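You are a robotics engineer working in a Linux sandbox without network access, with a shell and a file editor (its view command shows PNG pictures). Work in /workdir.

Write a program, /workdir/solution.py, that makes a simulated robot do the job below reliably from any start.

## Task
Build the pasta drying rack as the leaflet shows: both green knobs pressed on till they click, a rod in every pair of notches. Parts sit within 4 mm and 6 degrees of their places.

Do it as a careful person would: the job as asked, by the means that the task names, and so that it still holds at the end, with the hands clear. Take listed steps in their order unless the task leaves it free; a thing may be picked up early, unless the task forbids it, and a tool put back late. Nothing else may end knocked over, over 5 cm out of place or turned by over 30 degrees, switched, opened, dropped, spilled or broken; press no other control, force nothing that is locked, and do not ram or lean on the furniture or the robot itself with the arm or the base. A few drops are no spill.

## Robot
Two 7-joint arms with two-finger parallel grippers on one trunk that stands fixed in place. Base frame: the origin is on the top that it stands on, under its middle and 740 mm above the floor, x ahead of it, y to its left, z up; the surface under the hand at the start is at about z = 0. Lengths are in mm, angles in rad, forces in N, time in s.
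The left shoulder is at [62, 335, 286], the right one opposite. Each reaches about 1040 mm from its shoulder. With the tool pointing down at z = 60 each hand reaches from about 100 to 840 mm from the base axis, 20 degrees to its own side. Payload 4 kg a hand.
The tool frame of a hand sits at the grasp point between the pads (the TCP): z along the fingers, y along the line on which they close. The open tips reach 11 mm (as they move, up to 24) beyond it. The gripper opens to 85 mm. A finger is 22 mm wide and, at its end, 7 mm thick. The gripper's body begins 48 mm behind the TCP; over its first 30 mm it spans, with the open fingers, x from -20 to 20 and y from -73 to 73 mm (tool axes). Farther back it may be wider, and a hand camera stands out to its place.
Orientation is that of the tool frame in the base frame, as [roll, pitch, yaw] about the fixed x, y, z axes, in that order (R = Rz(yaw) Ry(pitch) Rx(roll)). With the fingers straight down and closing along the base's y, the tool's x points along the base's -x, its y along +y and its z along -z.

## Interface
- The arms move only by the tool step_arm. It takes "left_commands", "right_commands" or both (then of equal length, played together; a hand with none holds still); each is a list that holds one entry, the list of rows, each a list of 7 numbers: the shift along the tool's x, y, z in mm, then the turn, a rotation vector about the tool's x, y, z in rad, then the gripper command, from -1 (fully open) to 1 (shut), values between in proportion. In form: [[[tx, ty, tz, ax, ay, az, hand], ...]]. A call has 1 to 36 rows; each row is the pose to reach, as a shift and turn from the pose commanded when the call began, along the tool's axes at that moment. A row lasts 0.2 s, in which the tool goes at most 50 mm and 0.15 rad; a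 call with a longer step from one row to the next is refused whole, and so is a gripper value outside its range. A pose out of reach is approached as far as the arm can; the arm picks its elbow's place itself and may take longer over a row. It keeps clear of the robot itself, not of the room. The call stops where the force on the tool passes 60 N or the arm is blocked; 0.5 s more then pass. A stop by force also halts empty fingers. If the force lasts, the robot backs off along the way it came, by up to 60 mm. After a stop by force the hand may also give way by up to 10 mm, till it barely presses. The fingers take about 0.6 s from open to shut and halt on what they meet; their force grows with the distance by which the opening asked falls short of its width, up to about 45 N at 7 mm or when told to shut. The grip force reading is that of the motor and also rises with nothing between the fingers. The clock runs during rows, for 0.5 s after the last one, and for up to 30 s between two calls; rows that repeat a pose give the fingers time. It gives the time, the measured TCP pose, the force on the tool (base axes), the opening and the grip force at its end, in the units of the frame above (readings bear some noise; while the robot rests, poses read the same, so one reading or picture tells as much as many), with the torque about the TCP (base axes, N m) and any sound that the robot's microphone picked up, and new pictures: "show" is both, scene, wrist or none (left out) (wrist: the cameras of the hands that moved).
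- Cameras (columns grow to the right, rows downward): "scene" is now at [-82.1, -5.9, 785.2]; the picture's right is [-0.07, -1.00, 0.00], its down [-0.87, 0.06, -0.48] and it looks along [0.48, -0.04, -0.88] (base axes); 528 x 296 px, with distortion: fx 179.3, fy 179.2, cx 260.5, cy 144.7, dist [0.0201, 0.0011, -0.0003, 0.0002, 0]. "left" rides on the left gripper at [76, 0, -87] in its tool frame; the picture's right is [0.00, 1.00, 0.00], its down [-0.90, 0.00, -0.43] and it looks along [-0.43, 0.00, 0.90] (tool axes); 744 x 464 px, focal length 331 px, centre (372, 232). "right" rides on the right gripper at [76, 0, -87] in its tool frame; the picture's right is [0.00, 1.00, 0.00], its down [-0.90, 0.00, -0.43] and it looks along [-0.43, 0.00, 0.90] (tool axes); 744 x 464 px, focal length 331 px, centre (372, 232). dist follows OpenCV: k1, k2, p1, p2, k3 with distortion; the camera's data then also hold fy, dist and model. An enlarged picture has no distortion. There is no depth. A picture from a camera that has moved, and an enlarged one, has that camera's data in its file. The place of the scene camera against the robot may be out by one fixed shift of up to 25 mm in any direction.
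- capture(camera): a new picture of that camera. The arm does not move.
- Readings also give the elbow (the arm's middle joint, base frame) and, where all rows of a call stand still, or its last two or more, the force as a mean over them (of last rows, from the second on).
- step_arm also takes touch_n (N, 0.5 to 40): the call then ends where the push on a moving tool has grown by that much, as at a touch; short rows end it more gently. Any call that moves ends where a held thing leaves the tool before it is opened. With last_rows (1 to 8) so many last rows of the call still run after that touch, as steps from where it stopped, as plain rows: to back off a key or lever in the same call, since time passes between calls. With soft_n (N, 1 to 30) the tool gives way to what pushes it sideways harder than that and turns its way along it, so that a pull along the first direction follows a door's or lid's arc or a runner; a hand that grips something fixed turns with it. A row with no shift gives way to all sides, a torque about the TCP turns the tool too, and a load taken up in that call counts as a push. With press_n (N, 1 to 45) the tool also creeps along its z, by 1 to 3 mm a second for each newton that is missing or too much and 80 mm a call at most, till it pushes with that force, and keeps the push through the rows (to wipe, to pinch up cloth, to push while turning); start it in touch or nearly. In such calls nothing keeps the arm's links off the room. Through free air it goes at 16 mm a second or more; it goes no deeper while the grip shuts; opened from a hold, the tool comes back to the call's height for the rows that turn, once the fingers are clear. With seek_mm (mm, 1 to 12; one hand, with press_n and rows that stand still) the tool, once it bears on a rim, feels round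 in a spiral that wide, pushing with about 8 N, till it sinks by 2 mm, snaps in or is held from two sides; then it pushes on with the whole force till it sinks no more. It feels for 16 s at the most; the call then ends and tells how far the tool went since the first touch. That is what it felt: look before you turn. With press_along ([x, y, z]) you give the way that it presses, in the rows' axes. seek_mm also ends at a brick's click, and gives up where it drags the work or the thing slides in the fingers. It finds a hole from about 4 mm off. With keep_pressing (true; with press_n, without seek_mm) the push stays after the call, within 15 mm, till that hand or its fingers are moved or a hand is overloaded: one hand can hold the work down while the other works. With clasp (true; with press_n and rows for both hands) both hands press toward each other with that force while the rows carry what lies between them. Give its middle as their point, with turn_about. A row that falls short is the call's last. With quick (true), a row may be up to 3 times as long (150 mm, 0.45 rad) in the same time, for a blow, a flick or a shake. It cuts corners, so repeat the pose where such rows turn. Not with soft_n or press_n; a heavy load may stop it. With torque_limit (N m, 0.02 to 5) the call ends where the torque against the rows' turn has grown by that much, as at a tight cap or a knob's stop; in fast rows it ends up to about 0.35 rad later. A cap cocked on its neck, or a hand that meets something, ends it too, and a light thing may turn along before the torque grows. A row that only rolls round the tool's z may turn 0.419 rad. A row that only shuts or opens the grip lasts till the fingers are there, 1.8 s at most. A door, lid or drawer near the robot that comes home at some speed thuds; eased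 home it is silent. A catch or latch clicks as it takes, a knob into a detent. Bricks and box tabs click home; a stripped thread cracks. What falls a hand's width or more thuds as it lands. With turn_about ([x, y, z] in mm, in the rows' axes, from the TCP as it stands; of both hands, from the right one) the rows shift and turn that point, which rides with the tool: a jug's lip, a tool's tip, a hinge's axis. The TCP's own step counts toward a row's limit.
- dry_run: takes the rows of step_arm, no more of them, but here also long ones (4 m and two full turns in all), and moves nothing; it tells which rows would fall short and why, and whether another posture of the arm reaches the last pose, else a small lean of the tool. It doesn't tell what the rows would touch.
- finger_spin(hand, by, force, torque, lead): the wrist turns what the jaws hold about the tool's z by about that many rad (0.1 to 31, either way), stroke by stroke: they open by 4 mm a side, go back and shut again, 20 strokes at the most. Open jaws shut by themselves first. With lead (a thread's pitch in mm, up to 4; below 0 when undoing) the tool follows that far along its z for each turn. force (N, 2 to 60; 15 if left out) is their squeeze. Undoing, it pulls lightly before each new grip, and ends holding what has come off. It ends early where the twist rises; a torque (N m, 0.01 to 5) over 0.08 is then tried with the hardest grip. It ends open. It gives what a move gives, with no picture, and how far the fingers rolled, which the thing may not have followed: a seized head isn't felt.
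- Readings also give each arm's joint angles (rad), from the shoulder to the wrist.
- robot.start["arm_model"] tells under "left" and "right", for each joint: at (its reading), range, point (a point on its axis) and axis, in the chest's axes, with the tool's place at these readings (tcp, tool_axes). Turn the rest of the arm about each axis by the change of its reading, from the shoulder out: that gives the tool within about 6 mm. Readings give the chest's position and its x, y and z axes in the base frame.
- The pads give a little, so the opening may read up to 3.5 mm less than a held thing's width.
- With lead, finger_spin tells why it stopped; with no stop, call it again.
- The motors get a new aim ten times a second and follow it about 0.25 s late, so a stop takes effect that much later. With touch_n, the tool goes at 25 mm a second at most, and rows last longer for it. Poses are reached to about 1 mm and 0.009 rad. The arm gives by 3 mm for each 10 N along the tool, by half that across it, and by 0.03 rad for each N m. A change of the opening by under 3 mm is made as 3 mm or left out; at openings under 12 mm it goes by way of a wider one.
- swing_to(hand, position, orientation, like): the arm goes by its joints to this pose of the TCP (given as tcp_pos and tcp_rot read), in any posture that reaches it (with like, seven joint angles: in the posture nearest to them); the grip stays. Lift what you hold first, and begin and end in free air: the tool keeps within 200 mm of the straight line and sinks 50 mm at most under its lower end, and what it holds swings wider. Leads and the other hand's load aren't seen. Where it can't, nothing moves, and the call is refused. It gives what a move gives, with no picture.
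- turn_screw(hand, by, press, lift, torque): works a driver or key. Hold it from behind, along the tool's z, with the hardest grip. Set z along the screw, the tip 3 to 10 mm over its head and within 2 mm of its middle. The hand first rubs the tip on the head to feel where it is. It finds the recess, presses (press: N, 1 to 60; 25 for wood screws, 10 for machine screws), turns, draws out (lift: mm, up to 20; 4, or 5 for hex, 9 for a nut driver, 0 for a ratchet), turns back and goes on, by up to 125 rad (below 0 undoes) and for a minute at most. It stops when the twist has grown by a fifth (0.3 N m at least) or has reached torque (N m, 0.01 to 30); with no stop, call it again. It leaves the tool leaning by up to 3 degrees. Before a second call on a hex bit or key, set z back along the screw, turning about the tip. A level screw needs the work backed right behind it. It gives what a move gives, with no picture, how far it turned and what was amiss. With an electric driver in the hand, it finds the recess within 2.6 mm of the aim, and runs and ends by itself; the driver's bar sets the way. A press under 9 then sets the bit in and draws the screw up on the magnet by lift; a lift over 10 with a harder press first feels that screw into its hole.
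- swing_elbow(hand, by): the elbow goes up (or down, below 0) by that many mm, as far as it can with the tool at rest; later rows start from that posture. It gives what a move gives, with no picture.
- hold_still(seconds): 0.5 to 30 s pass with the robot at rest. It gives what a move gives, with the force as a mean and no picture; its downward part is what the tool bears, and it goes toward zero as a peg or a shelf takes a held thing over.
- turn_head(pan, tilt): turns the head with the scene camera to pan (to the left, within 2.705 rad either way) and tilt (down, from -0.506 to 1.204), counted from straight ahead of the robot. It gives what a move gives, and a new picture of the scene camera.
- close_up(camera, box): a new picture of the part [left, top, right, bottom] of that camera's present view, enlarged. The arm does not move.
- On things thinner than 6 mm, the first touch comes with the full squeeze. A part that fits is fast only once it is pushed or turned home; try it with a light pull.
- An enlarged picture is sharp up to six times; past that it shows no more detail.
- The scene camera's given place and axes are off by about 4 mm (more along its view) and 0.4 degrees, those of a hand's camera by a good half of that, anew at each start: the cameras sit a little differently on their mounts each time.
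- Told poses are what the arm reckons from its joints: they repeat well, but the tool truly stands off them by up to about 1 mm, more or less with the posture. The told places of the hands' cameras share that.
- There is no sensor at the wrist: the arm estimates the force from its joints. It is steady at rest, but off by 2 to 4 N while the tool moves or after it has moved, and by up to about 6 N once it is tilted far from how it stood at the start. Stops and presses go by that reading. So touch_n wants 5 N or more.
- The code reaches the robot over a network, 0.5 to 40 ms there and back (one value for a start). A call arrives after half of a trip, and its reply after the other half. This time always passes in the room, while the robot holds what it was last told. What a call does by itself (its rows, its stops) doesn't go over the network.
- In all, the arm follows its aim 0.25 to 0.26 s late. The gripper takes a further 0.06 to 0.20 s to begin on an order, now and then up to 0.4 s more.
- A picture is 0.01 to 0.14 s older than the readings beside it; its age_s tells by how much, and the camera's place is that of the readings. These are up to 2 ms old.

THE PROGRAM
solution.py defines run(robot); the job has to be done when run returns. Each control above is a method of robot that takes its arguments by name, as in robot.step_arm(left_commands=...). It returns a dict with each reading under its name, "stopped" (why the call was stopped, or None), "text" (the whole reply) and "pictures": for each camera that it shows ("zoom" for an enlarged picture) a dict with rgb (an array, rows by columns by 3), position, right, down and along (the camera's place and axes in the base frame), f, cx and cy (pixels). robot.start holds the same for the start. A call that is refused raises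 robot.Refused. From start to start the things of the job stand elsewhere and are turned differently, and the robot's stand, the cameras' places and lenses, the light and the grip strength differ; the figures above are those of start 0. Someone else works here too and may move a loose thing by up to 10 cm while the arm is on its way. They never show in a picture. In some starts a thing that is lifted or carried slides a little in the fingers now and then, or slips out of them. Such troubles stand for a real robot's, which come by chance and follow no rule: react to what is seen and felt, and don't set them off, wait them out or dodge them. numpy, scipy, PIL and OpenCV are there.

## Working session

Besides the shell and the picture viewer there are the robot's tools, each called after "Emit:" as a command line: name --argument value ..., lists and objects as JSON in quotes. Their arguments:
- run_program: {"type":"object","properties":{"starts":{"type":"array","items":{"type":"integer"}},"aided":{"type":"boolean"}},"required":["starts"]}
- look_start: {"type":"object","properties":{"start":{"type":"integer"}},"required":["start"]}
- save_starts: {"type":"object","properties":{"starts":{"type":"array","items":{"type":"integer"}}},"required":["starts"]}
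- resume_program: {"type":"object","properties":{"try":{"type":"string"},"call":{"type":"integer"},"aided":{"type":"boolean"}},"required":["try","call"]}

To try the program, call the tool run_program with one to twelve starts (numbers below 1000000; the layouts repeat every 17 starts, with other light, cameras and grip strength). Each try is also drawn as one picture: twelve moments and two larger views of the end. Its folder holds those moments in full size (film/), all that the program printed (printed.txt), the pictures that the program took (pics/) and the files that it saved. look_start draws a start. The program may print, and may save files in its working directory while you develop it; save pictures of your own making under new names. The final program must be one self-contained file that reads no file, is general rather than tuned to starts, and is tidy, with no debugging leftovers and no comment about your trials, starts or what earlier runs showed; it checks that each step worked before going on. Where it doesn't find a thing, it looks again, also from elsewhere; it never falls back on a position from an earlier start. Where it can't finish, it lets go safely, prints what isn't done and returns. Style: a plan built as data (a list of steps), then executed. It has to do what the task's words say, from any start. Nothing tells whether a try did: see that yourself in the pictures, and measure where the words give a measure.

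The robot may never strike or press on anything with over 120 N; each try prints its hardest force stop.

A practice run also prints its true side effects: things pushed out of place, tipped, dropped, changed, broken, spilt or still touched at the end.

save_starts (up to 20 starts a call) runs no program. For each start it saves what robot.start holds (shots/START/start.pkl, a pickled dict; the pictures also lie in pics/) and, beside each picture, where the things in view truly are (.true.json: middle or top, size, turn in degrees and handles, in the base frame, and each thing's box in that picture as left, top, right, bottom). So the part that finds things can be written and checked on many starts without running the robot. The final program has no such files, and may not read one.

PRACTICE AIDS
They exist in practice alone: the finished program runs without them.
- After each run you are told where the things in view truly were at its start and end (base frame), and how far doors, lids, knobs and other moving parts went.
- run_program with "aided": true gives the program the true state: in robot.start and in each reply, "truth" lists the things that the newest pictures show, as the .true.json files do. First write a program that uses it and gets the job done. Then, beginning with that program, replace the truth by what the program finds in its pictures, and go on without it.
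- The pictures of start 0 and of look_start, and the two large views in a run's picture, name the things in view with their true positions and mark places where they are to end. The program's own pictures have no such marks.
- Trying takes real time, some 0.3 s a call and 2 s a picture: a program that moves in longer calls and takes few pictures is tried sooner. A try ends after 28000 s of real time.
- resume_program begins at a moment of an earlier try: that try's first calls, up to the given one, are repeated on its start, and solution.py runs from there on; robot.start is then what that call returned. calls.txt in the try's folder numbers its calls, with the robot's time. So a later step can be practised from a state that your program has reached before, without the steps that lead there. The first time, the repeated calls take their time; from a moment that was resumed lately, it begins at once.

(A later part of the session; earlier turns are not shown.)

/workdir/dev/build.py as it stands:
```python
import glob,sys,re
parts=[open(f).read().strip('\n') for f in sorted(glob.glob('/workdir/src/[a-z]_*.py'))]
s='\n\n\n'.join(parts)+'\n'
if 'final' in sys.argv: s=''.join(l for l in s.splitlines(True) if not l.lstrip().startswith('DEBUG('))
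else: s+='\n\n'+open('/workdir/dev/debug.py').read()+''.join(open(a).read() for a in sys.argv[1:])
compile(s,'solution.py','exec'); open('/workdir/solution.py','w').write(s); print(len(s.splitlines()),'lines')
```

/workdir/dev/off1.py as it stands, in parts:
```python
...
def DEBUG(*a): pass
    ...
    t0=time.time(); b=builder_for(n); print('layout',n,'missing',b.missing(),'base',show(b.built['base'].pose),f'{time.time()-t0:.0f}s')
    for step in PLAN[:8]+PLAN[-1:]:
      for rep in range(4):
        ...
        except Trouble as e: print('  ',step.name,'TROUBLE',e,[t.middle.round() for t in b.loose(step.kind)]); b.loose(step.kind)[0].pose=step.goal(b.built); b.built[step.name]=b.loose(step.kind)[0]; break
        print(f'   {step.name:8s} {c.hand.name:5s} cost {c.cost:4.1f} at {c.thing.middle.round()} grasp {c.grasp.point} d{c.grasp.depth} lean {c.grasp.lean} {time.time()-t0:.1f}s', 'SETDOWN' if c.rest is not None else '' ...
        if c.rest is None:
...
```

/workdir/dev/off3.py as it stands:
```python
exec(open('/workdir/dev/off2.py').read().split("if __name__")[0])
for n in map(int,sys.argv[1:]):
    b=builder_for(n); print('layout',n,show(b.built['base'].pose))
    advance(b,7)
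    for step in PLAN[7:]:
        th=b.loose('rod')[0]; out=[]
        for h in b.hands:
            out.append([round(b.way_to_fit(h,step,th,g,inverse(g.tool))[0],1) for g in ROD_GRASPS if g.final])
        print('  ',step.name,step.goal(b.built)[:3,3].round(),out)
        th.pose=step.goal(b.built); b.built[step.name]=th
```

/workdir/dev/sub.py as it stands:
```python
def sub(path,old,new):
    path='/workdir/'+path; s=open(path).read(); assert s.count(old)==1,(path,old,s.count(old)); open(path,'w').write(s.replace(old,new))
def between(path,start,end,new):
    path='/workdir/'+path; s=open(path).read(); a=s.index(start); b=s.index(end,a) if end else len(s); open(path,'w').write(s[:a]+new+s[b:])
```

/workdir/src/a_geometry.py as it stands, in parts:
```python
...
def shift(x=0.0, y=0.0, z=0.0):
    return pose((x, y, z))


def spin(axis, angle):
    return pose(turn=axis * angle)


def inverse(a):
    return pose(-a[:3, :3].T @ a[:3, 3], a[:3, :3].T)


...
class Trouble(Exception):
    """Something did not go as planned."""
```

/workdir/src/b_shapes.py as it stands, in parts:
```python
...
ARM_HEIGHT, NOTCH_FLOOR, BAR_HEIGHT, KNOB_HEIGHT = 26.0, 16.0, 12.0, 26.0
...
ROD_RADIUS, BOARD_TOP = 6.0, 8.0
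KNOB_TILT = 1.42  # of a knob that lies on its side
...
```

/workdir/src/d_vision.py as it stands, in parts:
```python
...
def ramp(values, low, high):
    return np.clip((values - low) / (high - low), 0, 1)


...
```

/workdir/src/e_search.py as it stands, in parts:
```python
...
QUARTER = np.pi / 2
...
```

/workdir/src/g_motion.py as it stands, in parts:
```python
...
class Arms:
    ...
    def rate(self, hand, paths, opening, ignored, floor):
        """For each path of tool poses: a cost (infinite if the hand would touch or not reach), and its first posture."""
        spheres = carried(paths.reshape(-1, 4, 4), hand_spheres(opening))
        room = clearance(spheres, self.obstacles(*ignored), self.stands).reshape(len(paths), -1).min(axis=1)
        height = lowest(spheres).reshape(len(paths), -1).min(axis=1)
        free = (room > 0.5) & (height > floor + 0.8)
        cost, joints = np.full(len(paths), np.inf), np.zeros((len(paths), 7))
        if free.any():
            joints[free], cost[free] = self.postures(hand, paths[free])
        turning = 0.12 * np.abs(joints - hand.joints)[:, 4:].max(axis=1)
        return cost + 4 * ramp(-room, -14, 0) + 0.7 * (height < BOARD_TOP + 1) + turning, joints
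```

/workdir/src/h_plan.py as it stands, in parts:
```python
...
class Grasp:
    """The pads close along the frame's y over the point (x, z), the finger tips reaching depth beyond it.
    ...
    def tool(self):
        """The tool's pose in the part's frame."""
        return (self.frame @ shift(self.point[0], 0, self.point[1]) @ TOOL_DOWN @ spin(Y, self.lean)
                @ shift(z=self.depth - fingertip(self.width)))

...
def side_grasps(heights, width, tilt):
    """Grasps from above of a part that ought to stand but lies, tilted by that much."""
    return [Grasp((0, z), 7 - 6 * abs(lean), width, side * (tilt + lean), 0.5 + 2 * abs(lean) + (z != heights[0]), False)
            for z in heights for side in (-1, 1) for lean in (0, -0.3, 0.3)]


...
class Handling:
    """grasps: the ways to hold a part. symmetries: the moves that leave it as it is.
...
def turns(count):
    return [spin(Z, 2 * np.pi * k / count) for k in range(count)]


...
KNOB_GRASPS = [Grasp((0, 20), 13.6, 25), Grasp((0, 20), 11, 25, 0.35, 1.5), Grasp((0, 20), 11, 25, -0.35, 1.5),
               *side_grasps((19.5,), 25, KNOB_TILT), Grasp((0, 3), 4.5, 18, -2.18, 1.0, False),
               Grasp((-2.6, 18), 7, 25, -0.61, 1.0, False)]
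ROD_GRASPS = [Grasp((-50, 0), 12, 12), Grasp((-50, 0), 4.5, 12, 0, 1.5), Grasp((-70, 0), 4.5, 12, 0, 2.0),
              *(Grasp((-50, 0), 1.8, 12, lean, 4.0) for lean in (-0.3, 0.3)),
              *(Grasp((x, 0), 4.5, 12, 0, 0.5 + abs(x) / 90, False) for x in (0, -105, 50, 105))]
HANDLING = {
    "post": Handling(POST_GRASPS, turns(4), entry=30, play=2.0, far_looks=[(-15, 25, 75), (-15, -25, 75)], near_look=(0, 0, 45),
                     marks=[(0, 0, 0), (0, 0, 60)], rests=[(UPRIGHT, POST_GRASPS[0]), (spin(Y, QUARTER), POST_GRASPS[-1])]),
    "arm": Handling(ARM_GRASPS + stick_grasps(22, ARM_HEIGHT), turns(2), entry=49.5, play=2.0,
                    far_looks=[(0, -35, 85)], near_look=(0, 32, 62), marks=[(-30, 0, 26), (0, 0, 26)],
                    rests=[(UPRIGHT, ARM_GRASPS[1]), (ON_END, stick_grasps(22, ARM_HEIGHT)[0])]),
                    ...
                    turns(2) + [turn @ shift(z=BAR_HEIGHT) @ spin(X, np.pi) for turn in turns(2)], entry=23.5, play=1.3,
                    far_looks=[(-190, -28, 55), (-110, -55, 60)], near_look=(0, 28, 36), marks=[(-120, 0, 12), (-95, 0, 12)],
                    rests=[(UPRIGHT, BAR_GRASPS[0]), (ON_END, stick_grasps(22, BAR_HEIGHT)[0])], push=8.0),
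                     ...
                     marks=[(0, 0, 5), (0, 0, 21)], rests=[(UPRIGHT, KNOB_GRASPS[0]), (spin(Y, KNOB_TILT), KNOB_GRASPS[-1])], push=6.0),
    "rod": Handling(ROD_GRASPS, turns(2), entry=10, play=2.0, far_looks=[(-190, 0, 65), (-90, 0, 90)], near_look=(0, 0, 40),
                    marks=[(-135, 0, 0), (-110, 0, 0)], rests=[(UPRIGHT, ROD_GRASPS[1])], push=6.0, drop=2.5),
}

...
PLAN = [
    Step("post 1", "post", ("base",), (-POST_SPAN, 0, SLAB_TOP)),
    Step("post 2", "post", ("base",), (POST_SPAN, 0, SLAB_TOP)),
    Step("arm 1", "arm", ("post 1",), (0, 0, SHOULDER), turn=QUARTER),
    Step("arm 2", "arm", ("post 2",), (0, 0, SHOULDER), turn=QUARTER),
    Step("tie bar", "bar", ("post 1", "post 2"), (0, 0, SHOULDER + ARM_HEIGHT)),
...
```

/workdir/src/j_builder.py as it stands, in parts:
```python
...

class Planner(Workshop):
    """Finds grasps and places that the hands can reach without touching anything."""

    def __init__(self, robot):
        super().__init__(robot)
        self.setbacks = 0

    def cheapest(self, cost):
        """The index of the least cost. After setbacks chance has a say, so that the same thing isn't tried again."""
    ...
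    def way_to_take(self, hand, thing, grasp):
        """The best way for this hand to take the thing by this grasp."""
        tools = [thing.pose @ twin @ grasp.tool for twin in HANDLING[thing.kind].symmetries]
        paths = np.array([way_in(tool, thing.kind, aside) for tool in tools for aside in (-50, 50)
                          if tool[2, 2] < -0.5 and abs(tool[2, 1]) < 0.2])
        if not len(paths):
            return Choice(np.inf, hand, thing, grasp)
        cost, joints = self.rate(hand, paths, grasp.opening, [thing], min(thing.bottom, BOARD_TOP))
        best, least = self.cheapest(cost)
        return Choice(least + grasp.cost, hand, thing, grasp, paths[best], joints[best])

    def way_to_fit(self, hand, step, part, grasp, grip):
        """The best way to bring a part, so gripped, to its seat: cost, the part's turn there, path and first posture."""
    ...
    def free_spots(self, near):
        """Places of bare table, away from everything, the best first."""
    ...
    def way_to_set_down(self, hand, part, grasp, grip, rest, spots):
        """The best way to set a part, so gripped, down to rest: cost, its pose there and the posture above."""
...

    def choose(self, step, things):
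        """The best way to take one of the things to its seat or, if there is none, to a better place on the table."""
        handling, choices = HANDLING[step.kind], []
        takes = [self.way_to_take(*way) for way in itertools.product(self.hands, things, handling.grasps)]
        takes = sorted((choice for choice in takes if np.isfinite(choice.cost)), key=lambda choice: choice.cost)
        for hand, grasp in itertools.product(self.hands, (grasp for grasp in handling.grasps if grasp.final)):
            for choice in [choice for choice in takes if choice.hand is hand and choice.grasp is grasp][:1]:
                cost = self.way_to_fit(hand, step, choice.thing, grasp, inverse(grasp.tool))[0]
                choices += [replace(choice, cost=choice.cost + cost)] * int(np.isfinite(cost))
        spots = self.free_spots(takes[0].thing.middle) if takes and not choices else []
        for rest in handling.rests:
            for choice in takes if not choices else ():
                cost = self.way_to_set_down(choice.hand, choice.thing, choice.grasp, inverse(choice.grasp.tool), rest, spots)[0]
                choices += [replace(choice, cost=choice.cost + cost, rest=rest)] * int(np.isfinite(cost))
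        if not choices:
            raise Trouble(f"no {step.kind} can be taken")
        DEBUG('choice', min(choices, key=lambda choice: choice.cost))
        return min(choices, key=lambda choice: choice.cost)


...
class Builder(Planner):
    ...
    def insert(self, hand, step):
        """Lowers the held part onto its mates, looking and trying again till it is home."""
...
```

```bash
cd /workdir && python3 - <<'EOF'
s=open('dev/off1.py').read()
head=s.split("if __name__")[0]
why=open('dev/off2.py').read().split('\n',1)[1].split("if __name__")[0]
open('dev/offlib.py','w').write(head+why)
open('dev/off1.py','w').write("exec(open('/workdir/dev/offlib.py').read())\nif __name__"+s.split("if __name__")[1])
t=open('dev/off3.py').read().split('\n',1)[1]
open('dev/off3.py','w').write("exec(open('/workdir/dev/offlib.py').read())\n"+t)
EOF
ls dev/cache*; OMP_NUM_THREADS=1 python3 dev/off3.py 0 1 2 3 4 5 6 7 8 9 10 11 12 13 14 15 16
```

```text
dev/cache_0.pkl
dev/cache_1.pkl
dev/cache_10.pkl
dev/cache_11.pkl
dev/cache_12.pkl
dev/cache_13.pkl
dev/cache_14.pkl
dev/cache_15.pkl
dev/cache_16.pkl
dev/cache_2.pkl
dev/cache_3.pkl
dev/cache_4.pkl
dev/cache_5.pkl
dev/cache_6.pkl
dev/cache_7.pkl
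dev/cache_8.pkl
dev/cache_9.pkl
layout 0 [306.7  -71.95  -0.02] rpy[-0.05  0.01 94.89]
   rod 1 [347. -69. 244.] [[3.1, 3.1, 3.1, 3.5, 3.0], [3.0, 3.0, 3.0, 3.0, 3.0]]
   rod 2 [267. -75. 244.] [[3.1, 3.1, 3.1, 3.9, 3.0], [3.0, 3.0, 3.0, 3.0, 3.0]]
   rod 3 [381. -66. 244.] [[3.0, 3.0, 3.0, 3.4, 2.9], [3.0, 3.0, 3.0, 3.0, 2.9]]
   rod 4 [232. -78. 244.] [[3.1, 3.1, 3.1, 4.1, 3.0], [3.0, 3.0, 3.0, 3.0, 2.9]]
   rod 5 [416. -63. 244.] [[3.0, 3.0, 3.0, 3.4, 2.9], [3.0, 3.0, 3.0, 2.9, 2.9]]
   rod 6 [197. -81. 244.] [[3.1, 3.1, 3.1, 4.1, 3.0], [3.0, 3.0, 3.0, 3.0, 2.9]]
layout 1 [ 344.85 -185.02   -0.1 ] rpy[ 0.03  0.04 39.31]
   rod 1 [ 370. -216.  244.] [[4.7, 5.0, inf, 7.2, 5.1], [3.2, 3.2, 3.2, 3.2, 3.3]]
   rod 2 [ 320. -154.  244.] [[2.9, 2.9, 3.0, 3.1, 2.9], [4.8, 4.8, 4.6, 4.6, 4.8]]
   rod 3 [ 392. -243.  244.] [[inf, inf, inf, inf, inf], [3.2, 3.2, 3.2, 2.9, 3.2]]
   rod 4 [ 297. -127.  244.] [[2.9, 2.9, 2.9, 2.9, 2.9], [5.2, 5.2, 5.2, 4.7, 5.2]]
   rod 5 [ 415. -270.  244.] [[inf, inf, inf, inf, inf], [3.2, 3.2, 3.2, 2.9, 3.2]]
   rod 6 [ 275. -100.  244.] [[2.9, 2.9, 2.9, 2.9, 2.9], [4.3, 4.3, 4.3, 4.1, 4.3]]
layout 2 [323.18  21.5    0.09] rpy[-0.   -0.   97.02]
   rod 1 [363.  26. 244.] [[3.0, 3.0, 3.0, 3.4, 3.0], [3.0, 3.0, 3.0, 3.4, 3.0]]
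   rod 2 [283.  17. 244.] [[3.1, 3.1, 3.1, 3.1, 3.0], [3.0, 3.0, 3.0, 3.2, 3.0]]
   rod 3 [398.  31. 244.] [[3.0, 3.0, 3.0, 3.4, 2.9], [3.0, 3.0, 3.0, 3.4, 2.9]]
   rod 4 [249.  12. 244.] [[3.1, 3.1, 3.1, 3.0, 3.0], [3.0, 3.0, 3.0, 3.0, 2.9]]
   rod 5 [432.  35. 244.] [[3.0, 3.0, 3.0, 3.4, 2.9], [3.0, 3.0, 3.0, 3.3, 2.9]]
   rod 6 [214.   8. 244.] [[3.1, 3.1, 3.1, 3.0, 3.0], [3.0, 3.0, 3.0, 3.0, 2.9]]
layout 3 [346.8   40.22  -0.14] rpy[ 0.03  0.01 22.09]
   rod 1 [362.   3. 244.] [[2.9, 2.9, 2.9, 2.9, 3.4], [3.2, 3.2, 3.2, 2.9, 3.3]]
   rod 2 [332.  77. 244.] [[2.9, 2.9, 2.9, 2.9, 3.1], [3.5, 3.5, 2.9, 2.9, 3.5]]
   rod 3 [375. -29. 244.] [[3.3, 3.3, 3.3, 3.3, 3.3], [3.2, 3.2, 3.2, 3.8, 3.2]]
   rod 4 [319. 110. 244.] [[2.9, 2.9, 2.9, 2.9, 2.8], [3.9, 3.9, 3.8, 2.8, 4.2]]
   rod 5 [388. -62. 244.] [[3.3, 3.3, 3.3, 3.3, 3.3], [3.2, 3.2, 3.2, 4.0, 3.2]]
   rod 6 [305. 142. 244.] [[2.9, 2.9, 2.9, 2.8, 2.8], [3.9, 3.9, 3.9, 2.8, 4.2]]
layout 4 [343.8  -33.81  -0.03] rpy[ 0.01 -0.03 79.28]
   rod 1 [383. -41. 244.] [[3.0, 3.0, 3.0, 3.4, 3.0], [2.9, 2.9, 2.9, 2.9, 3.3]]
   rod 2 [305. -26. 244.] [[3.0, 3.0, 3.0, 3.3, 3.0], [3.3, 3.3, 3.3, 2.9, 3.3]]
   rod 3 [417. -48. 244.] [[3.0, 3.0, 3.0, 3.4, 2.9], [2.9, 2.9, 2.9, 2.8, 3.3]]
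   rod 4 [270. -20. 244.] [[3.0, 3.0, 3.0, 3.0, 2.9], [3.2, 3.2, 3.2, 3.0, 3.2]]
   rod 5 [452. -54. 244.] [[3.0, 3.0, 3.0, 3.4, 2.9], [2.9, 2.9, 2.9, 2.8, 3.3]]
   rod 6 [236. -13. 244.] [[3.0, 3.0, 3.0, 3.0, 2.9], [3.2, 3.2, 3.2, 3.2, 3.2]]
layout 5 [313.48  38.29  -0.08] rpy[-0.01 -0.02 33.97]
   rod 1 [336.   5. 244.] [[2.9, 2.9, 2.9, 3.0, 2.9], [3.2, 3.2, 3.2, 3.6, 3.2]]
   rod 2 [291.  71. 244.] [[2.9, 2.9, 2.9, 3.0, 2.9], [3.2, 3.2, 3.2, 2.9, 3.3]]
   rod 3 [355. -24. 244.] [[2.9, 2.9, 2.9, 2.9, 2.9], [3.2, 3.2, 3.2, 4.1, 3.2]]
   rod 4 [272. 100. 244.] [[2.9, 2.9, 2.9, 2.9, 2.8], [3.2, 3.2, 3.1, 2.8, 3.2]]
   rod 5 [375. -53. 244.] [[2.9, 2.9, 2.9, 2.9, 3.2], [3.2, 3.2, 3.2, 4.0, 3.1]]
   rod 6 [252. 130. 244.] [[2.9, 2.9, 2.9, 2.9, 2.8], [3.9, 3.9, 3.3, 2.8, 4.2]]
layout 6 [325.53  45.66  -0.14] rpy[ -0.02   0.01 171.06]
   rod 1 [332.  85. 244.] [[3.1, 3.1, 2.9, 2.9, 3.3], [2.9, 2.9, 2.9, 2.9, 3.4]]
   rod 2 [319.   6. 244.] [[2.9, 2.9, 2.9, 2.9, 4.3], [2.9, 2.9, 2.9, 2.9, 4.1]]
   rod 3 [337. 120. 244.] [[3.2, 3.2, 3.2, 2.9, 3.2], [2.9, 3.0, 2.9, 2.9, 3.3]]
   rod 4 [314. -28. 244.] [[2.9, 2.9, 2.9, 2.8, 4.2], [2.9, 2.9, 2.9, 2.8, 3.7]]
   rod 5 [343. 154. 244.] [[3.2, 3.2, 3.2, 3.1, 3.2], [3.3, 3.3, 3.3, 2.9, 3.3]]
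   rod 6 [308. -63. 244.] [[2.9, 2.9, 2.9, 2.8, 4.2], [2.9, 2.9, 2.9, 2.8, 3.4]]
layout 7 [305.5   27.12   0.04] rpy[  0.     0.   178.24]
   rod 1 [307.  67. 244.] [[2.9, 2.9, 2.9, 2.9, 3.4], [2.9, 2.9, 2.9, 2.9, 3.4]]
   rod 2 [304. -13. 244.] [[2.9, 2.9, 2.9, 2.9, 4.3], [2.9, 2.9, 2.9, 2.9, 4.1]]
   rod 3 [308. 102. 244.] [[2.9, 2.9, 2.9, 2.9, 3.3], [2.9, 2.9, 2.9, 2.9, 4.0]]
   rod 4 [303. -48. 244.] [[2.9, 2.9, 2.9, 2.9, 4.3], [2.9, 2.9, 2.9, 2.8, 3.8]]
   rod 5 [309. 137. 244.] [[2.9, 2.9, 2.9, 2.9, 3.3], [3.2, 3.3, 2.9, 2.9, 3.3]]
   rod 6 [302. -83. 244.] [[2.9, 2.9, 2.9, 2.9, 4.1], [2.9, 2.9, 2.9, 2.8, 3.4]]
layout 8 [350.35  -9.73  -0.09] rpy[ 0.01 -0.   11.93]
   rod 1 [359. -49. 244.] [[3.3, 3.3, 3.3, 3.3, 3.4], [3.3, 3.3, 3.2, 3.6, 3.3]]
   rod 2 [342.  29. 244.] [[2.9, 2.9, 2.9, 2.9, 4.0], [2.9, 2.9, 2.9, 2.9, 4.3]]
   rod 3 [366. -83. 244.] [[3.3, 3.3, 3.3, 3.7, 3.3], [3.2, 3.2, 3.2, 3.4, 3.2]]
   rod 4 [335.  64. 244.] [[2.9, 2.9, 2.9, 2.8, 3.7], [2.9, 2.9, 2.9, 2.8, 4.2]]
   rod 5 [ 373. -117.  244.] [[3.3, 3.3, 3.3, 3.9, 3.3], [3.2, 3.2, 3.2, 3.2, 3.2]]
   rod 6 [328.  98. 244.] [[2.9, 2.9, 2.9, 2.8, 3.4], [3.6, 3.8, 3.0, 2.8, 4.2]]
layout 9 [288.62   0.55  -0.03] rpy[ 0.   -0.06  5.34]
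   rod 1 [292. -39. 244.] [[2.9, 2.9, 2.9, 2.9, 4.2], [2.9, 2.9, 2.9, 2.9, 3.9]]
   rod 2 [285.  40. 244.] [[2.9, 2.9, 2.9, 2.9, 3.4], [2.9, 2.9, 2.9, 2.9, 4.3]]
   rod 3 [296. -74. 244.] [[2.9, 2.9, 2.9, 2.9, 4.0], [2.9, 2.9, 2.9, 2.8, 3.3]]
   rod 4 [282.  75. 244.] [[2.9, 2.9, 2.9, 2.9, 3.2], [2.9, 2.9, 2.9, 2.8, 4.3]]
   rod 5 [ 299. -109.  244.] [[2.9, 2.9, 2.9, 2.9, 4.0], [2.9, 2.9, 2.9, 2.8, 3.3]]
   rod 6 [278. 110. 244.] [[2.9, 2.9, 2.9, 2.8, 3.0], [2.9, 2.9, 2.9, 2.8, 4.0]]
layout 10 [268.31 -74.85  -0.05] rpy[-0.03  0.01 -0.98]
   rod 1 [ 268. -115.  244.] [[2.9, 2.9, 2.9, 2.9, 4.3], [2.9, 2.9, 2.9, 2.9, 3.1]]
   rod 2 [269. -35. 244.] [[2.9, 2.9, 2.9, 2.9, 4.1], [2.9, 2.9, 2.9, 2.9, 3.5]]
   rod 3 [ 267. -150.  244.] [[2.9, 2.9, 2.9, 2.9, 4.0], [2.9, 2.9, 2.9, 2.9, 3.3]]
   rod 4 [270.   0. 244.] [[2.9, 2.9, 2.9, 2.9, 3.7], [2.9, 2.9, 2.9, 2.9, 3.7]]
   rod 5 [ 266. -185.  244.] [[3.3, 3.3, 3.3, 2.9, 4.0], [3.2, 3.2, 3.0, 2.9, 3.3]]
   rod 6 [270.  35. 244.] [[2.9, 2.9, 2.9, 2.9, 3.5], [2.9, 2.9, 2.9, 2.8, 4.0]]
layout 11 [304.83 -82.53   0.05] rpy[ -0.02  -0.04 101.47]
   rod 1 [344. -75. 244.] [[3.1, 3.1, 3.1, 3.7, 3.1], [2.9, 2.9, 2.9, 2.9, 3.4]]
   rod 2 [266. -91. 244.] [[3.1, 3.1, 3.1, 4.1, 3.1], [2.9, 2.9, 2.9, 2.9, 3.1]]
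   rod 3 [378. -68. 244.] [[3.1, 3.1, 3.1, 3.4, 3.0], [2.9, 2.9, 2.9, 2.9, 3.3]]
   rod 4 [231. -97. 244.] [[3.1, 3.1, 3.1, 4.5, 3.0], [2.9, 2.9, 2.9, 2.8, 2.9]]
   rod 5 [413. -61. 244.] [[3.1, 3.1, 3.1, 3.4, 3.0], [2.9, 2.9, 2.9, 2.9, 3.3]]
   rod 6 [ 197. -104.  244.] [[3.1, 3.1, 3.1, 4.7, 3.1], [2.9, 2.9, 2.9, 2.8, 3.2]]
layout 12 [322.73 -30.27  -0.06] rpy[-0.01 -0.02 12.01]
   rod 1 [331. -69. 244.] [[2.9, 2.9, 2.9, 2.9, 3.4], [3.2, 3.2, 3.1, 2.9, 3.3]]
   rod 2 [314.   9. 244.] [[2.9, 2.9, 2.9, 2.9, 3.7], [2.9, 2.9, 2.9, 2.9, 4.3]]
   rod 3 [ 338. -104.  244.] [[2.9, 2.9, 2.9, 2.9, 3.3], [3.2, 3.2, 3.2, 2.9, 3.2]]
   rod 4 [307.  43. 244.] [[2.9, 2.9, 2.9, 2.8, 3.3], [2.9, 2.9, 2.9, 2.9, 4.2]]
   rod 5 [ 346. -138.  244.] [[3.3, 3.3, 3.1, 2.9, 3.3], [3.2, 3.2, 3.2, 3.1, 3.2]]
   rod 6 [300.  77. 244.] [[2.9, 2.9, 2.9, 2.8, 3.1], [2.9, 2.9, 2.9, 2.9, 4.2]]
layout 13 [349.58 -40.67  -0.09] rpy[ 0.02  0.   89.81]
   rod 1 [390. -41. 244.] [[3.0, 3.0, 3.0, 3.4, 3.0], [3.0, 3.0, 3.0, 3.2, 3.0]]
   rod 2 [310. -41. 244.] [[3.0, 3.0, 3.0, 3.4, 3.0], [3.0, 3.0, 3.0, 3.1, 3.0]]
   rod 3 [425. -41. 244.] [[3.0, 3.0, 3.0, 3.4, 2.9], [3.0, 3.0, 3.0, 3.4, 2.9]]
   rod 4 [275. -40. 244.] [[3.1, 3.0, 3.0, 3.4, 3.0], [3.0, 3.0, 3.0, 3.0, 2.9]]
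   rod 5 [460. -41. 244.] [[3.0, 3.0, 3.0, 3.4, 2.9], [3.0, 3.0, 3.0, 3.4, 2.9]]
   rod 6 [240. -40. 244.] [[3.1, 3.1, 3.1, 3.4, 3.0], [3.1, 3.1, 3.1, 3.0, 2.9]]
layout 14 [ 314.95 -138.59    0.04] rpy[0.01 0.   3.82]
   rod 1 [ 318. -179.  244.] [[3.3, 3.3, 3.3, 2.9, 3.3], [3.1, 3.1, 3.1, 3.1, 3.0]]
   rod 2 [312. -99. 244.] [[2.9, 2.9, 2.9, 2.9, 3.4], [3.0, 3.0, 3.0, 3.1, 3.0]]
   rod 3 [ 320. -213.  244.] [[4.3, 4.6, 5.2, 3.9, 3.7], [3.5, 3.5, 3.5, 3.5, 3.4]]
   rod 4 [310. -64. 244.] [[2.9, 2.9, 2.9, 2.8, 3.3], [3.0, 3.0, 3.0, 3.0, 2.9]]
   rod 5 [ 322. -248.  244.] [[inf, inf, inf, 5.9, inf], [5.1, 5.1, 5.1, 5.1, 5.2]]
   rod 6 [308. -29. 244.] [[2.9, 2.9, 2.9, 2.8, 4.3], [3.5, 3.5, 3.5, 3.4, 4.0]]
layout 15 [321.88   5.55   0.02] rpy[ 0.03 -0.05 31.24]
   rod 1 [343. -29. 244.] [[2.9, 2.9, 2.9, 2.9, 2.9], [3.2, 3.2, 3.2, 3.9, 3.2]]
   rod 2 [301.  40. 244.] [[2.9, 2.9, 2.9, 2.9, 2.9], [3.2, 3.2, 3.2, 2.9, 3.3]]
   rod 3 [361. -59. 244.] [[2.9, 2.9, 2.9, 2.9, 3.3], [3.2, 3.2, 3.2, 3.7, 3.1]]
   rod 4 [283.  70. 244.] [[2.9, 2.9, 2.9, 2.9, 2.9], [3.2, 3.2, 3.1, 2.9, 3.2]]
   rod 5 [379. -89. 244.] [[2.9, 2.9, 2.9, 2.9, 3.9], [4.2, 4.2, 4.2, 4.5, 4.1]]
   rod 6 [265. 100. 244.] [[2.9, 2.9, 2.9, 2.9, 2.9], [2.9, 3.1, 2.9, 2.9, 4.2]]
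layout 16 [294.31 245.75   0.09] rpy[-0.    0.05  4.89]
   rod 1 [298. 206. 244.] [[3.0, 3.0, 3.0, 3.1, 3.0], [3.3, 3.4, 4.1, 3.2, 4.0]]
   rod 2 [291. 286. 244.] [[5.1, 5.1, 5.4, inf, 6.3], [inf, inf, inf, inf, inf]]
   rod 3 [301. 171. 244.] [[3.0, 3.0, 3.0, 3.0, 2.9], [3.3, 3.3, 3.3, 2.8, 4.0]]
   rod 4 [288. 320. 244.] [[6.2, 5.7, inf, inf, inf], [inf, inf, inf, inf, inf]]
   rod 5 [304. 136. 244.] [[3.0, 3.0, 3.0, 3.0, 2.9], [3.3, 3.3, 3.1, 2.8, 4.0]]
   rod 6 [285. 355. 244.] [[inf, inf, inf, inf, inf], [inf, inf, inf, inf, inf]]
```

```bash
cd /workdir && cat dev/sub.py && python3 - <<'EOF'
import sys; sys.path.insert(0,'dev')
from sub import *
sub('src/h_plan.py',"""               *side_grasps((19.5,), 25, KNOB_TILT), Grasp((0, 3), 4.5, 18, -2.18, 1.0, False),
""","""               *side_grasps((19.5,), 25, KNOB_TILT), Grasp((0, 3), 4.5, 18, -2.18, 1.0, False),
               *(Grasp((0, 0), 5, KNOB_HEIGHT, 0, 3.0, False, shift(z=13) @ spin(X, side * QUARTER)) for side in (-1, 1)),
""")
sub('src/h_plan.py',"far_looks=[(-190, -28, 55), (-110, -55, 60)]","far_looks=[(-190, -28, 55), (-110, -55, 60), (-40, -80, 120), (-40, 80, 120)]")
sub('src/h_plan.py',"""    "rod": Handling(ROD_GRASPS, turns(2), entry=10, play=2.0, far_looks=[(-190, 0, 65), (-90, 0, 90)], near_look=(0, 0, 40),
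""","""    "rod": Handling(ROD_GRASPS, turns(2), entry=10, play=2.0,
                    far_looks=[(-190, 0, 65), (-90, 0, 90), (0, -80, 140), (0, 80, 140)], near_look=(0, 0, 40),
""")
between('src/j_builder.py',"    def choose(self, step, things):","        DEBUG('choice'",'''    def choose(self, step, things):
        """The best way to take one of the things to its seat or, if there is none, to a better place on the table."""
        handling = HANDLING[step.kind]
        fitting = {(hand, grasp): self.way_to_fit(hand, step, things[0], grasp, inverse(grasp.tool))[0]
                   for hand in self.hands for grasp in handling.grasps if grasp.final}
        if not np.isfinite(min(fitting.values())):
            raise Trouble(f"the seat of {step.name} can't be reached")
        takes = [self.way_to_take(*way) for way in itertools.product(self.hands, things, handling.grasps)]
        takes = feasible(takes)
        choices = feasible(replace(take, cost=take.cost + fitting.get((take.hand, take.grasp), np.inf)) for take in takes)
        spots = self.free_spots(takes[0].thing.middle) if takes and not choices else []
        for rest in handling.rests:
            costs = (self.way_to_set_down(take.hand, take.thing, take.grasp, inverse(take.grasp.tool), rest, spots)[0] for take in takes)
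            choices = choices or feasible((replace(take, cost=take.cost + cost, rest=rest) for take, cost in zip(takes, costs)), 4)
        if not choices:
            raise Trouble(f"no {step.kind} can be taken")
''')
sub('src/j_builder.py',"""        DEBUG('choice', min(choices, key=lambda choice: choice.cost))
        return min(choices, key=lambda choice: choice.cost)
""","""        DEBUG('choice', choices[0])
        return choices[0]
""")
sub('src/j_builder.py',"""class Planner(Workshop):""",'''def feasible(choices, most=None):
    """The choices that can be carried out (or the first so many of them), the cheapest first."""
    return sorted(itertools.islice((choice for choice in choices if np.isfinite(choice.cost)), most), key=lambda choice: choice.cost)


class Planner(Workshop):''')
sub('src/j_builder.py',"""        takes = [self.way_to_take(*way) for way in itertools.product(self.hands, things, handling.grasps)]
        takes = feasible(takes)
""","""        takes = feasible(self.way_to_take(*way) for way in itertools.product(self.hands, things, handling.grasps))
""")
sub('dev/off1.py',"PLAN[:8]+PLAN[-1:]","PLAN")
EOF
grep -n "def choose" -A 24 src/j_builder.py; OMP_NUM_THREADS=1 python3 dev/off1.py 10 16 15
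```

```text
def sub(path,old,new):
    path='/workdir/'+path; s=open(path).read(); assert s.count(old)==1,(path,old,s.count(old)); open(path,'w').write(s.replace(old,new))
def between(path,start,end,new):
    path='/workdir/'+path; s=open(path).read(); a=s.index(start); b=s.index(end,a) if end else len(s); open(path,'w').write(s[:a]+new+s[b:])
102:    def choose(self, step, things):
103-        """The best way to take one of the things to its seat or, if there is none, to a better place on the table."""
104-        handling = HANDLING[step.kind]
105-        fitting = {(hand, grasp): self.way_to_fit(hand, step, things[0], grasp, inverse(grasp.tool))[0]
106-                   for hand in self.hands for grasp in handling.grasps if grasp.final}
107-        if not np.isfinite(min(fitting.values())):
108-            raise Trouble(f"the seat of {step.name} can't be reached")
109-        takes = feasible(self.way_to_take(*way) for way in itertools.product(self.hands, things, handling.grasps))
110-        choices = feasible(replace(take, cost=take.cost + fitting.get((take.hand, take.grasp), np.inf)) for take in takes)
111-        spots = self.free_spots(takes[0].thing.middle) if takes and not choices else []
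112-        for rest in handling.rests:
113-            costs = (self.way_to_set_down(take.hand, take.thing, take.grasp, inverse(take.grasp.tool), rest, spots)[0] for take in takes)
114-            choices = choices or feasible((replace(take, cost=take.cost + cost, rest=rest) for take, cost in zip(takes, costs)), 4)
115-        if not choices:
116-            raise Trouble(f"no {step.kind} can be taken")
117-        DEBUG('choice', choices[0])
118-        return choices[0]
119-
120-
121-# ----------------------------------------------------------------------------
122-# Picking up, turning over and putting in place
123-# ----------------------------------------------------------------------------
124-
125-NUDGES = [(0, 0), (0, 0), (0, 0), (1, 0), (-1, 0), (0, 1), (0, -1)]
126-MATE_SLACK = {"base": [3, 3, 0.4, 0.001, 0.001, 0.02], "post": [0.7, 0.7, 0.7, 0.02, 0.02, 0.03],
layout 10 missing {} base [268.31 -74.85  -0.05] rpy[-0.03  0.01 -0.98] 0s
   post 1   left  cost  0.2 at [405. 326. 133.] grasp (0, 190) d9 lean 0.0 0.7s 
   post 2   left  cost  0.2 at [402. 251. 133.] grasp (0, 190) d9 lean 0.0 0.4s 
   arm 1    right cost  1.0 at [246. 236.  20.] grasp (57, 13) d8.6 lean 0 1.2s 
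   arm 2    right cost  5.5 at [159. 322.  20.] grasp (92, 13) d7 lean 0.35 0.4s 
   tie bar  right cost  0.3 at [303. 233.  14.] grasp (-30, 6) d3.4 lean 0.0 1.1s 
   knob 1   right cost  3.8 at [330.  35.  12.] grasp (0, 20) d11 lean -0.35 0.7s 
   knob 2   left  cost  8.7 at [453.  91.  13.] grasp (0, 0) d5 lean 0 2.1s SETDOWN
        -> [330.   502.85   9.8 ] rpy[-81.36   0.   180.  ]
   knob 2   right cost  4.7 at [330. 490.  12.] grasp (-2.6, 18) d7 lean -0.61 1.4s SETDOWN
        -> [ 260. -630.    0.] rpy[   0.    0. -150.]
   knob 2   right cost  2.1 at [ 260. -630.   13.] grasp (0, 20) d13.6 lean 0.0 0.6s 
   rod 1    right cost  5.0 at [ 374. -394.   25.] grasp (-50, 0) d12 lean 0.0 1.6s 
   rod 2    right cost  6.1 at [ 334. -389.   25.] grasp (-50, 0) d12 lean 0.0 1.3s 
   rod 3    left  cost  7.1 at [ 255. -380.   26.] grasp (-50, 0) d12 lean 0.0 1.1s 
   rod 4    right cost  5.6 at [ 294. -385.   25.] grasp (-50, 0) d12 lean 0.0 0.8s 
   rod 5    left  cost  8.0 at [ 215. -376.   26.] grasp (-50, 0) d12 lean 0.0 0.5s 
   rod 6 TROUBLE no rod can be taken [array([ 176., -370.,   26.])]
layout 16 missing {} base [294.31 245.75   0.09] rpy[-0.    0.05  4.89] 0s
   post 1   left  cost  1.1 at [455. 526. 132.] grasp (0, 190) d9 lean 0.0 0.5s 
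   post 2   left  cost  0.1 at [448. 602. 133.] grasp (0, 190) d9 lean 0.0 0.3s 
   arm 1    left  cost  3.6 at [302. 493.  21.] grasp (0, 13) d8.6 lean 0.0 1.1s 
   arm 2    left  cost  3.4 at [195. 504.  21.] grasp (57, 13) d8.6 lean 0 0.6s 
   tie bar  left  cost  1.7 at [359. 499.  14.] grasp (-30, 6) d3.4 lean 0.0 0.7s 
   knob 1   left  cost  2.7 at [474. 302.  12.] grasp (0, 20) d13.6 lean 0.0 0.9s 
   knob 2   left  cost  3.6 at [420. 368.  20.] grasp (0, 20) d11 lean -0.35 0.5s 
   rod 1    left  cost  5.0 at [314. -45.  21.] grasp (-50, 0) d12 lean 0.0 2.1s 
   rod 2    left  cost  7.3 at [395. -48.  28.] grasp (-50, 0) d12 lean 0.0 1.8s 
   rod 3    left  cost  3.1 at [355. -47.  22.] grasp (-50, 0) d12 lean 0.0 1.5s 
   rod 4    left  cost  7.3 at [274. -47.  22.] grasp (-50, 0) d12 lean 0.0 1.1s 
   rod 5    left  cost  4.8 at [234. -46.  23.] grasp (-50, 0) d12 lean 0.0 0.8s 
   rod 6    left  cost  6.2 at [193. -50.  21.] grasp (-50, 0) d12 lean 0.0 0.4s 
layout 15 missing {} base [321.88   5.55   0.02] rpy[ 0.03 -0.05 31.24] 0s
   post 1   left  cost  0.2 at [443. 424. 133.] grasp (0, 190) d9 lean 0.0 0.6s 
   post 2   left  cost  0.1 at [446. 349. 133.] grasp (0, 190) d9 lean 0.0 0.4s 
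   arm 1    right cost  1.6 at [224. 373.  22.] grasp (57, 13) d8.6 lean 0 1.5s 
   arm 2    right cost  2.8 at [311. 374.  21.] grasp (57, 13) d7 lean 0.35 1.0s 
   tie bar  left  cost  0.2 at [383. 312.  13.] grasp (-30, 6) d3.4 lean 0.0 0.9s 
   knob 1   right cost  3.0 at [319. 214.  21.] grasp (0, 20) d11 lean -0.35 0.6s 
   knob 2   left  cost  3.3 at [516. 502.  14.] grasp (0, 3) d4.5 lean -2.18 0.8s SETDOWN
        -> [330.   537.85  11.89] rpy[  0.    81.36 -90.  ]
   knob 2   right cost  5.1 at [330. 525.  12.] grasp (-2.6, 18) d7 lean -0.61 1.4s SETDOWN
        -> [260. 140.   0.] rpy[0. 0. 0.]
   knob 2   right cost  2.3 at [260. 140.  13.] grasp (0, 20) d13.6 lean 0.0 0.6s 
   rod 1    right cost  5.5 at [ 387. -327.   26.] grasp (-50, 0) d12 lean 0.0 1.8s 
   rod 2    right cost  5.4 at [ 349. -339.   30.] grasp (-50, 0) d12 lean 0.0 1.5s 
   rod 3    right cost  7.1 at [ 308. -346.   26.] grasp (-50, 0) d12 lean 0.0 1.1s 
   rod 4    left  cost  7.4 at [ 269. -356.   29.] grasp (-50, 0) d12 lean 0.0 0.8s 
   rod 5    left  cost  9.9 at [ 230. -366.   25.] grasp (-50, 0) d1.8 lean -0.3 0.5s 
   rod 6 TROUBLE no rod can be taken [array([ 189., -370.,   24.])]
```

```bash
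cd /workdir && python3 - <<'EOF'
import sys; sys.path.insert(0,'dev')
from sub import *
sub('src/h_plan.py',"""    "rod": Handling(ROD_GRASPS, turns(2), entry=10, play=2.0,
""","""    "rod": Handling(ROD_GRASPS, [turn @ spin(X, roll) for roll in (0, -0.25, 0.25, -0.5, 0.5) for turn in turns(2)], entry=10, play=2.0,
""")
sub('src/j_builder.py',"if tool[2, 2] < -0.5 and abs(tool[2, 1]) < 0.2])","if tool[2, 2] < -0.5 and abs(tool[2, 1]) < 0.55])")
sub('src/g_motion.py',"""        turning = 0.12 * np.abs(joints - hand.joints)[:, 4:].max(axis=1)
        return cost + 4 * ramp(-room, -14, 0) + 0.7 * (height < BOARD_TOP + 1) + turning, joints
""","""        turning, slant = 0.12 * np.abs(joints - hand.joints)[:, 4:].max(axis=1), 7 * np.abs(paths[:, 0, 2, 1])
        return cost + 4 * ramp(-room, -14, 0) + 0.7 * (height < BOARD_TOP + 1) + turning + slant, joints
""")
sub('dev/off1.py',"lean {c.grasp.lean}","lean {c.grasp.lean} roll {c.path[0][2,1]:.2f}")
EOF
(OMP_NUM_THREADS=1 python3 dev/off1.py 0 1 2 3 4 5 6 7 8 > /tmp/a.txt &  OMP_NUM_THREADS=1 python3 dev/off1.py 9 10 11 12 13 14 15 16 > /tmp/b.txt; wait); cat /tmp/a.txt /tmp/b.txt | awk '/layout|TROUBLE|SETDOWN/ || !/roll -?0.00/ && !/roll -?0.0[0-9]/ || /cost +([7-9]|1[0-9])\./' | cut -c1-130
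```

```text
layout 0 missing {} base [306.7  -71.95  -0.02] rpy[-0.05  0.01 94.89] 0s
   rod 4    right cost  6.2 at [ 314. -396.   26.] grasp (-50, 0) d12 lean 0.0 roll -0.25 1.8s 
   rod 5    right cost  7.7 at [ 274. -403.   23.] grasp (-50, 0) d4.5 lean 0 roll 0.25 1.2s 
   rod 6    right cost  6.9 at [ 235. -396.   26.] grasp (-50, 0) d12 lean 0.0 roll -0.25 0.8s 
layout 1 missing {} base [ 344.85 -185.02   -0.1 ] rpy[ 0.03  0.04 39.31] 0s
   rod 4    right cost  8.0 at [ 257. -514.   23.] grasp (-50, 0) d12 lean 0.0 roll 0.00 1.4s 
   rod 5    right cost  7.3 at [ 219. -502.   22.] grasp (-50, 0) d12 lean 0.0 roll 0.00 1.0s 
   rod 6    right cost  8.4 at [ 180. -491.   22.] grasp (-50, 0) d4.5 lean 0 roll 0.25 0.7s 
layout 2 missing {} base [323.18  21.5    0.09] rpy[-0.   -0.   97.02] 0s
layout 3 missing {} base [346.8   40.22  -0.14] rpy[ 0.03  0.01 22.09] 0s
   rod 6    left  cost  7.6 at [ 177. -304.   22.] grasp (-50, 0) d1.8 lean -0.3 roll 0.00 0.8s 
layout 4 missing {} base [343.8  -33.81  -0.03] rpy[ 0.01 -0.03 79.28] 0s
   rod 6    right cost  5.1 at [ 311. -369.   26.] grasp (-50, 0) d12 lean 0.0 roll 0.25 0.8s 
layout 5 missing {} base [313.48  38.29  -0.08] rpy[-0.01 -0.02 33.97] 0s
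   rod 3    right cost  6.8 at [ 300. -309.   28.] grasp (-50, 0) d12 lean 0.0 roll -0.25 2.2s 
   rod 4    left  cost  7.7 at [ 261. -321.   27.] grasp (-50, 0) d12 lean 0.0 roll 0.00 1.7s 
   rod 5    left  cost  8.2 at [ 223. -333.   27.] grasp (-50, 0) d12 lean 0.0 roll 0.00 1.2s 
   rod 6    left  cost  7.0 at [ 187. -344.   33.] grasp (-50, 0) d12 lean 0.0 roll -0.25 0.8s 
layout 6 missing {} base [325.53  45.66  -0.14] rpy[ -0.02   0.01 171.06] 0s
layout 7 missing {} base [305.5   27.12   0.04] rpy[  0.     0.   178.24] 0s
layout 8 missing {} base [350.35  -9.73  -0.09] rpy[ 0.01 -0.   11.93] 0s
   rod 3    left  cost  7.0 at [ 219. -283.   26.] grasp (-50, 0) d12 lean 0.0 roll -0.00 2.2s 
   rod 5    right cost  5.4 at [ 299. -278.   26.] grasp (-50, 0) d12 lean 0.0 roll 0.25 1.2s 
   rod 6    left  cost  8.1 at [ 179. -287.   26.] grasp (-50, 0) d1.8 lean -0.3 roll -0.00 0.7s 
layout 9 missing {} base [288.62   0.55  -0.03] rpy[ 0.   -0.06  5.34] 0s
   rod 6    left  cost  7.5 at [ 176. -265.   22.] grasp (-50, 0) d4.5 lean 0 roll 0.25 0.8s 
layout 10 missing {} base [268.31 -74.85  -0.05] rpy[-0.03  0.01 -0.98] 0s
   knob 2   left  cost 10.8 at [453.  91.  13.] grasp (0, 0) d5 lean 0 roll 0.15 2.1s SETDOWN
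        -> [330.   502.85   9.8 ] rpy[-81.36   0.   180.  ]
   knob 2   right cost  4.7 at [330. 490.  12.] grasp (-2.6, 18) d7 lean -0.61 roll -0.00 1.5s SETDOWN
        -> [ 260. -630.    0.] rpy[   0.    0. -150.]
   rod 3    right cost  6.7 at [ 294. -385.   25.] grasp (-50, 0) d12 lean 0.0 roll -0.25 2.3s 
   rod 4    left  cost  7.1 at [ 255. -380.   26.] grasp (-50, 0) d12 lean 0.0 roll 0.00 1.9s 
   rod 5    left  cost  8.0 at [ 215. -376.   26.] grasp (-50, 0) d12 lean 0.0 roll 0.00 1.4s 
   rod 6    right cost  9.3 at [ 176. -370.   26.] grasp (-50, 0) d4.5 lean 0 roll 0.48 0.8s 
layout 11 missing {} base [304.83 -82.53   0.05] rpy[ -0.02  -0.04 101.47] 0s
   rod 4    right cost  6.5 at [ 277. -407.   27.] grasp (-50, 0) d12 lean 0.0 roll 0.25 1.7s 
   rod 5    right cost  8.4 at [ 236. -407.   24.] grasp (-50, 0) d4.5 lean 0 roll 0.48 1.3s 
   rod 6    right cost  7.1 at [ 198. -405.   28.] grasp (-50, 0) d12 lean 0.0 roll 0.25 0.8s 
layout 12 missing {} base [322.73 -30.27  -0.06] rpy[-0.01 -0.02 12.01] 0s
   rod 4    right cost  7.3 at [ 277. -324.   27.] grasp (-50, 0) d12 lean 0.0 roll -0.25 1.8s 
   rod 5    right cost  7.9 at [ 238. -332.   26.] grasp (-50, 0) d12 lean 0.0 roll 0.25 1.3s 
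   rod 6    left  cost  9.1 at [ 196. -339.   22.] grasp (-50, 0) d1.8 lean 0.3 roll 0.25 0.8s 
layout 13 missing {} base [349.58 -40.67  -0.09] rpy[ 0.02  0.   89.81] 0s
   rod 3    right cost  6.8 at [ 301. -386.   25.] grasp (-50, 0) d12 lean 0.0 roll -0.25 2.2s 
   rod 4    left  cost  7.3 at [ 261. -384.   27.] grasp (-50, 0) d12 lean 0.0 roll 0.00 1.7s 
   rod 5    right cost  8.0 at [ 221. -383.   27.] grasp (-50, 0) d4.5 lean 0 roll -0.48 1.2s 
   rod 6    right cost  9.1 at [ 181. -380.   26.] grasp (-50, 0) d4.5 lean 0 roll 0.48 0.9s 
layout 14 missing {} base [ 314.95 -138.59    0.04] rpy[0.01 0.   3.82] 0s
   rod 4    right cost  7.3 at [ 289. -374.   26.] grasp (-50, 0) d4.5 lean 0 roll 0.25 1.4s 
   rod 5    right cost  9.8 at [ 249. -373.   26.] grasp (-50, 0) d4.5 lean 0 roll 0.48 1.0s 
   rod 6    left  cost  7.6 at [ 210. -371.   27.] grasp (-50, 0) d1.8 lean 0.3 roll -0.00 0.7s 
layout 15 missing {} base [321.88   5.55   0.02] rpy[ 0.03 -0.05 31.24] 0s
   knob 2   left  cost  3.3 at [516. 502.  14.] grasp (0, 3) d4.5 lean -2.18 roll -0.00 0.7s SETDOWN
        -> [330.   537.85  11.89] rpy[  0.    81.36 -90.  ]
   knob 2   right cost  5.1 at [330. 525.  12.] grasp (-2.6, 18) d7 lean -0.61 roll 0.00 1.3s SETDOWN
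        -> [260. 140.   0.] rpy[0. 0. 0.]
   rod 3    right cost  6.8 at [ 308. -346.   26.] grasp (-50, 0) d12 lean 0.0 roll -0.25 2.1s 
   rod 4    right cost  7.2 at [ 269. -356.   29.] grasp (-50, 0) d12 lean 0.0 roll -0.48 1.6s 
   rod 5    left  cost  8.4 at [ 230. -366.   25.] grasp (-50, 0) d4.5 lean 0 roll -0.25 1.1s 
   rod 6    left  cost  8.1 at [ 189. -370.   24.] grasp (-50, 0) d4.5 lean 0 roll -0.25 0.7s 
layout 16 missing {} base [294.31 245.75   0.09] rpy[-0.    0.05  4.89] 0s
   rod 2    left  cost  7.3 at [395. -48.  28.] grasp (-50, 0) d12 lean 0.0 roll 0.00 2.7s 
   rod 4    left  cost  7.3 at [274. -47.  22.] grasp (-50, 0) d12 lean 0.0 roll 0.00 1.7s 
```

```bash
cd /workdir && python3 dev/build.py
```

```text
2019 lines
```

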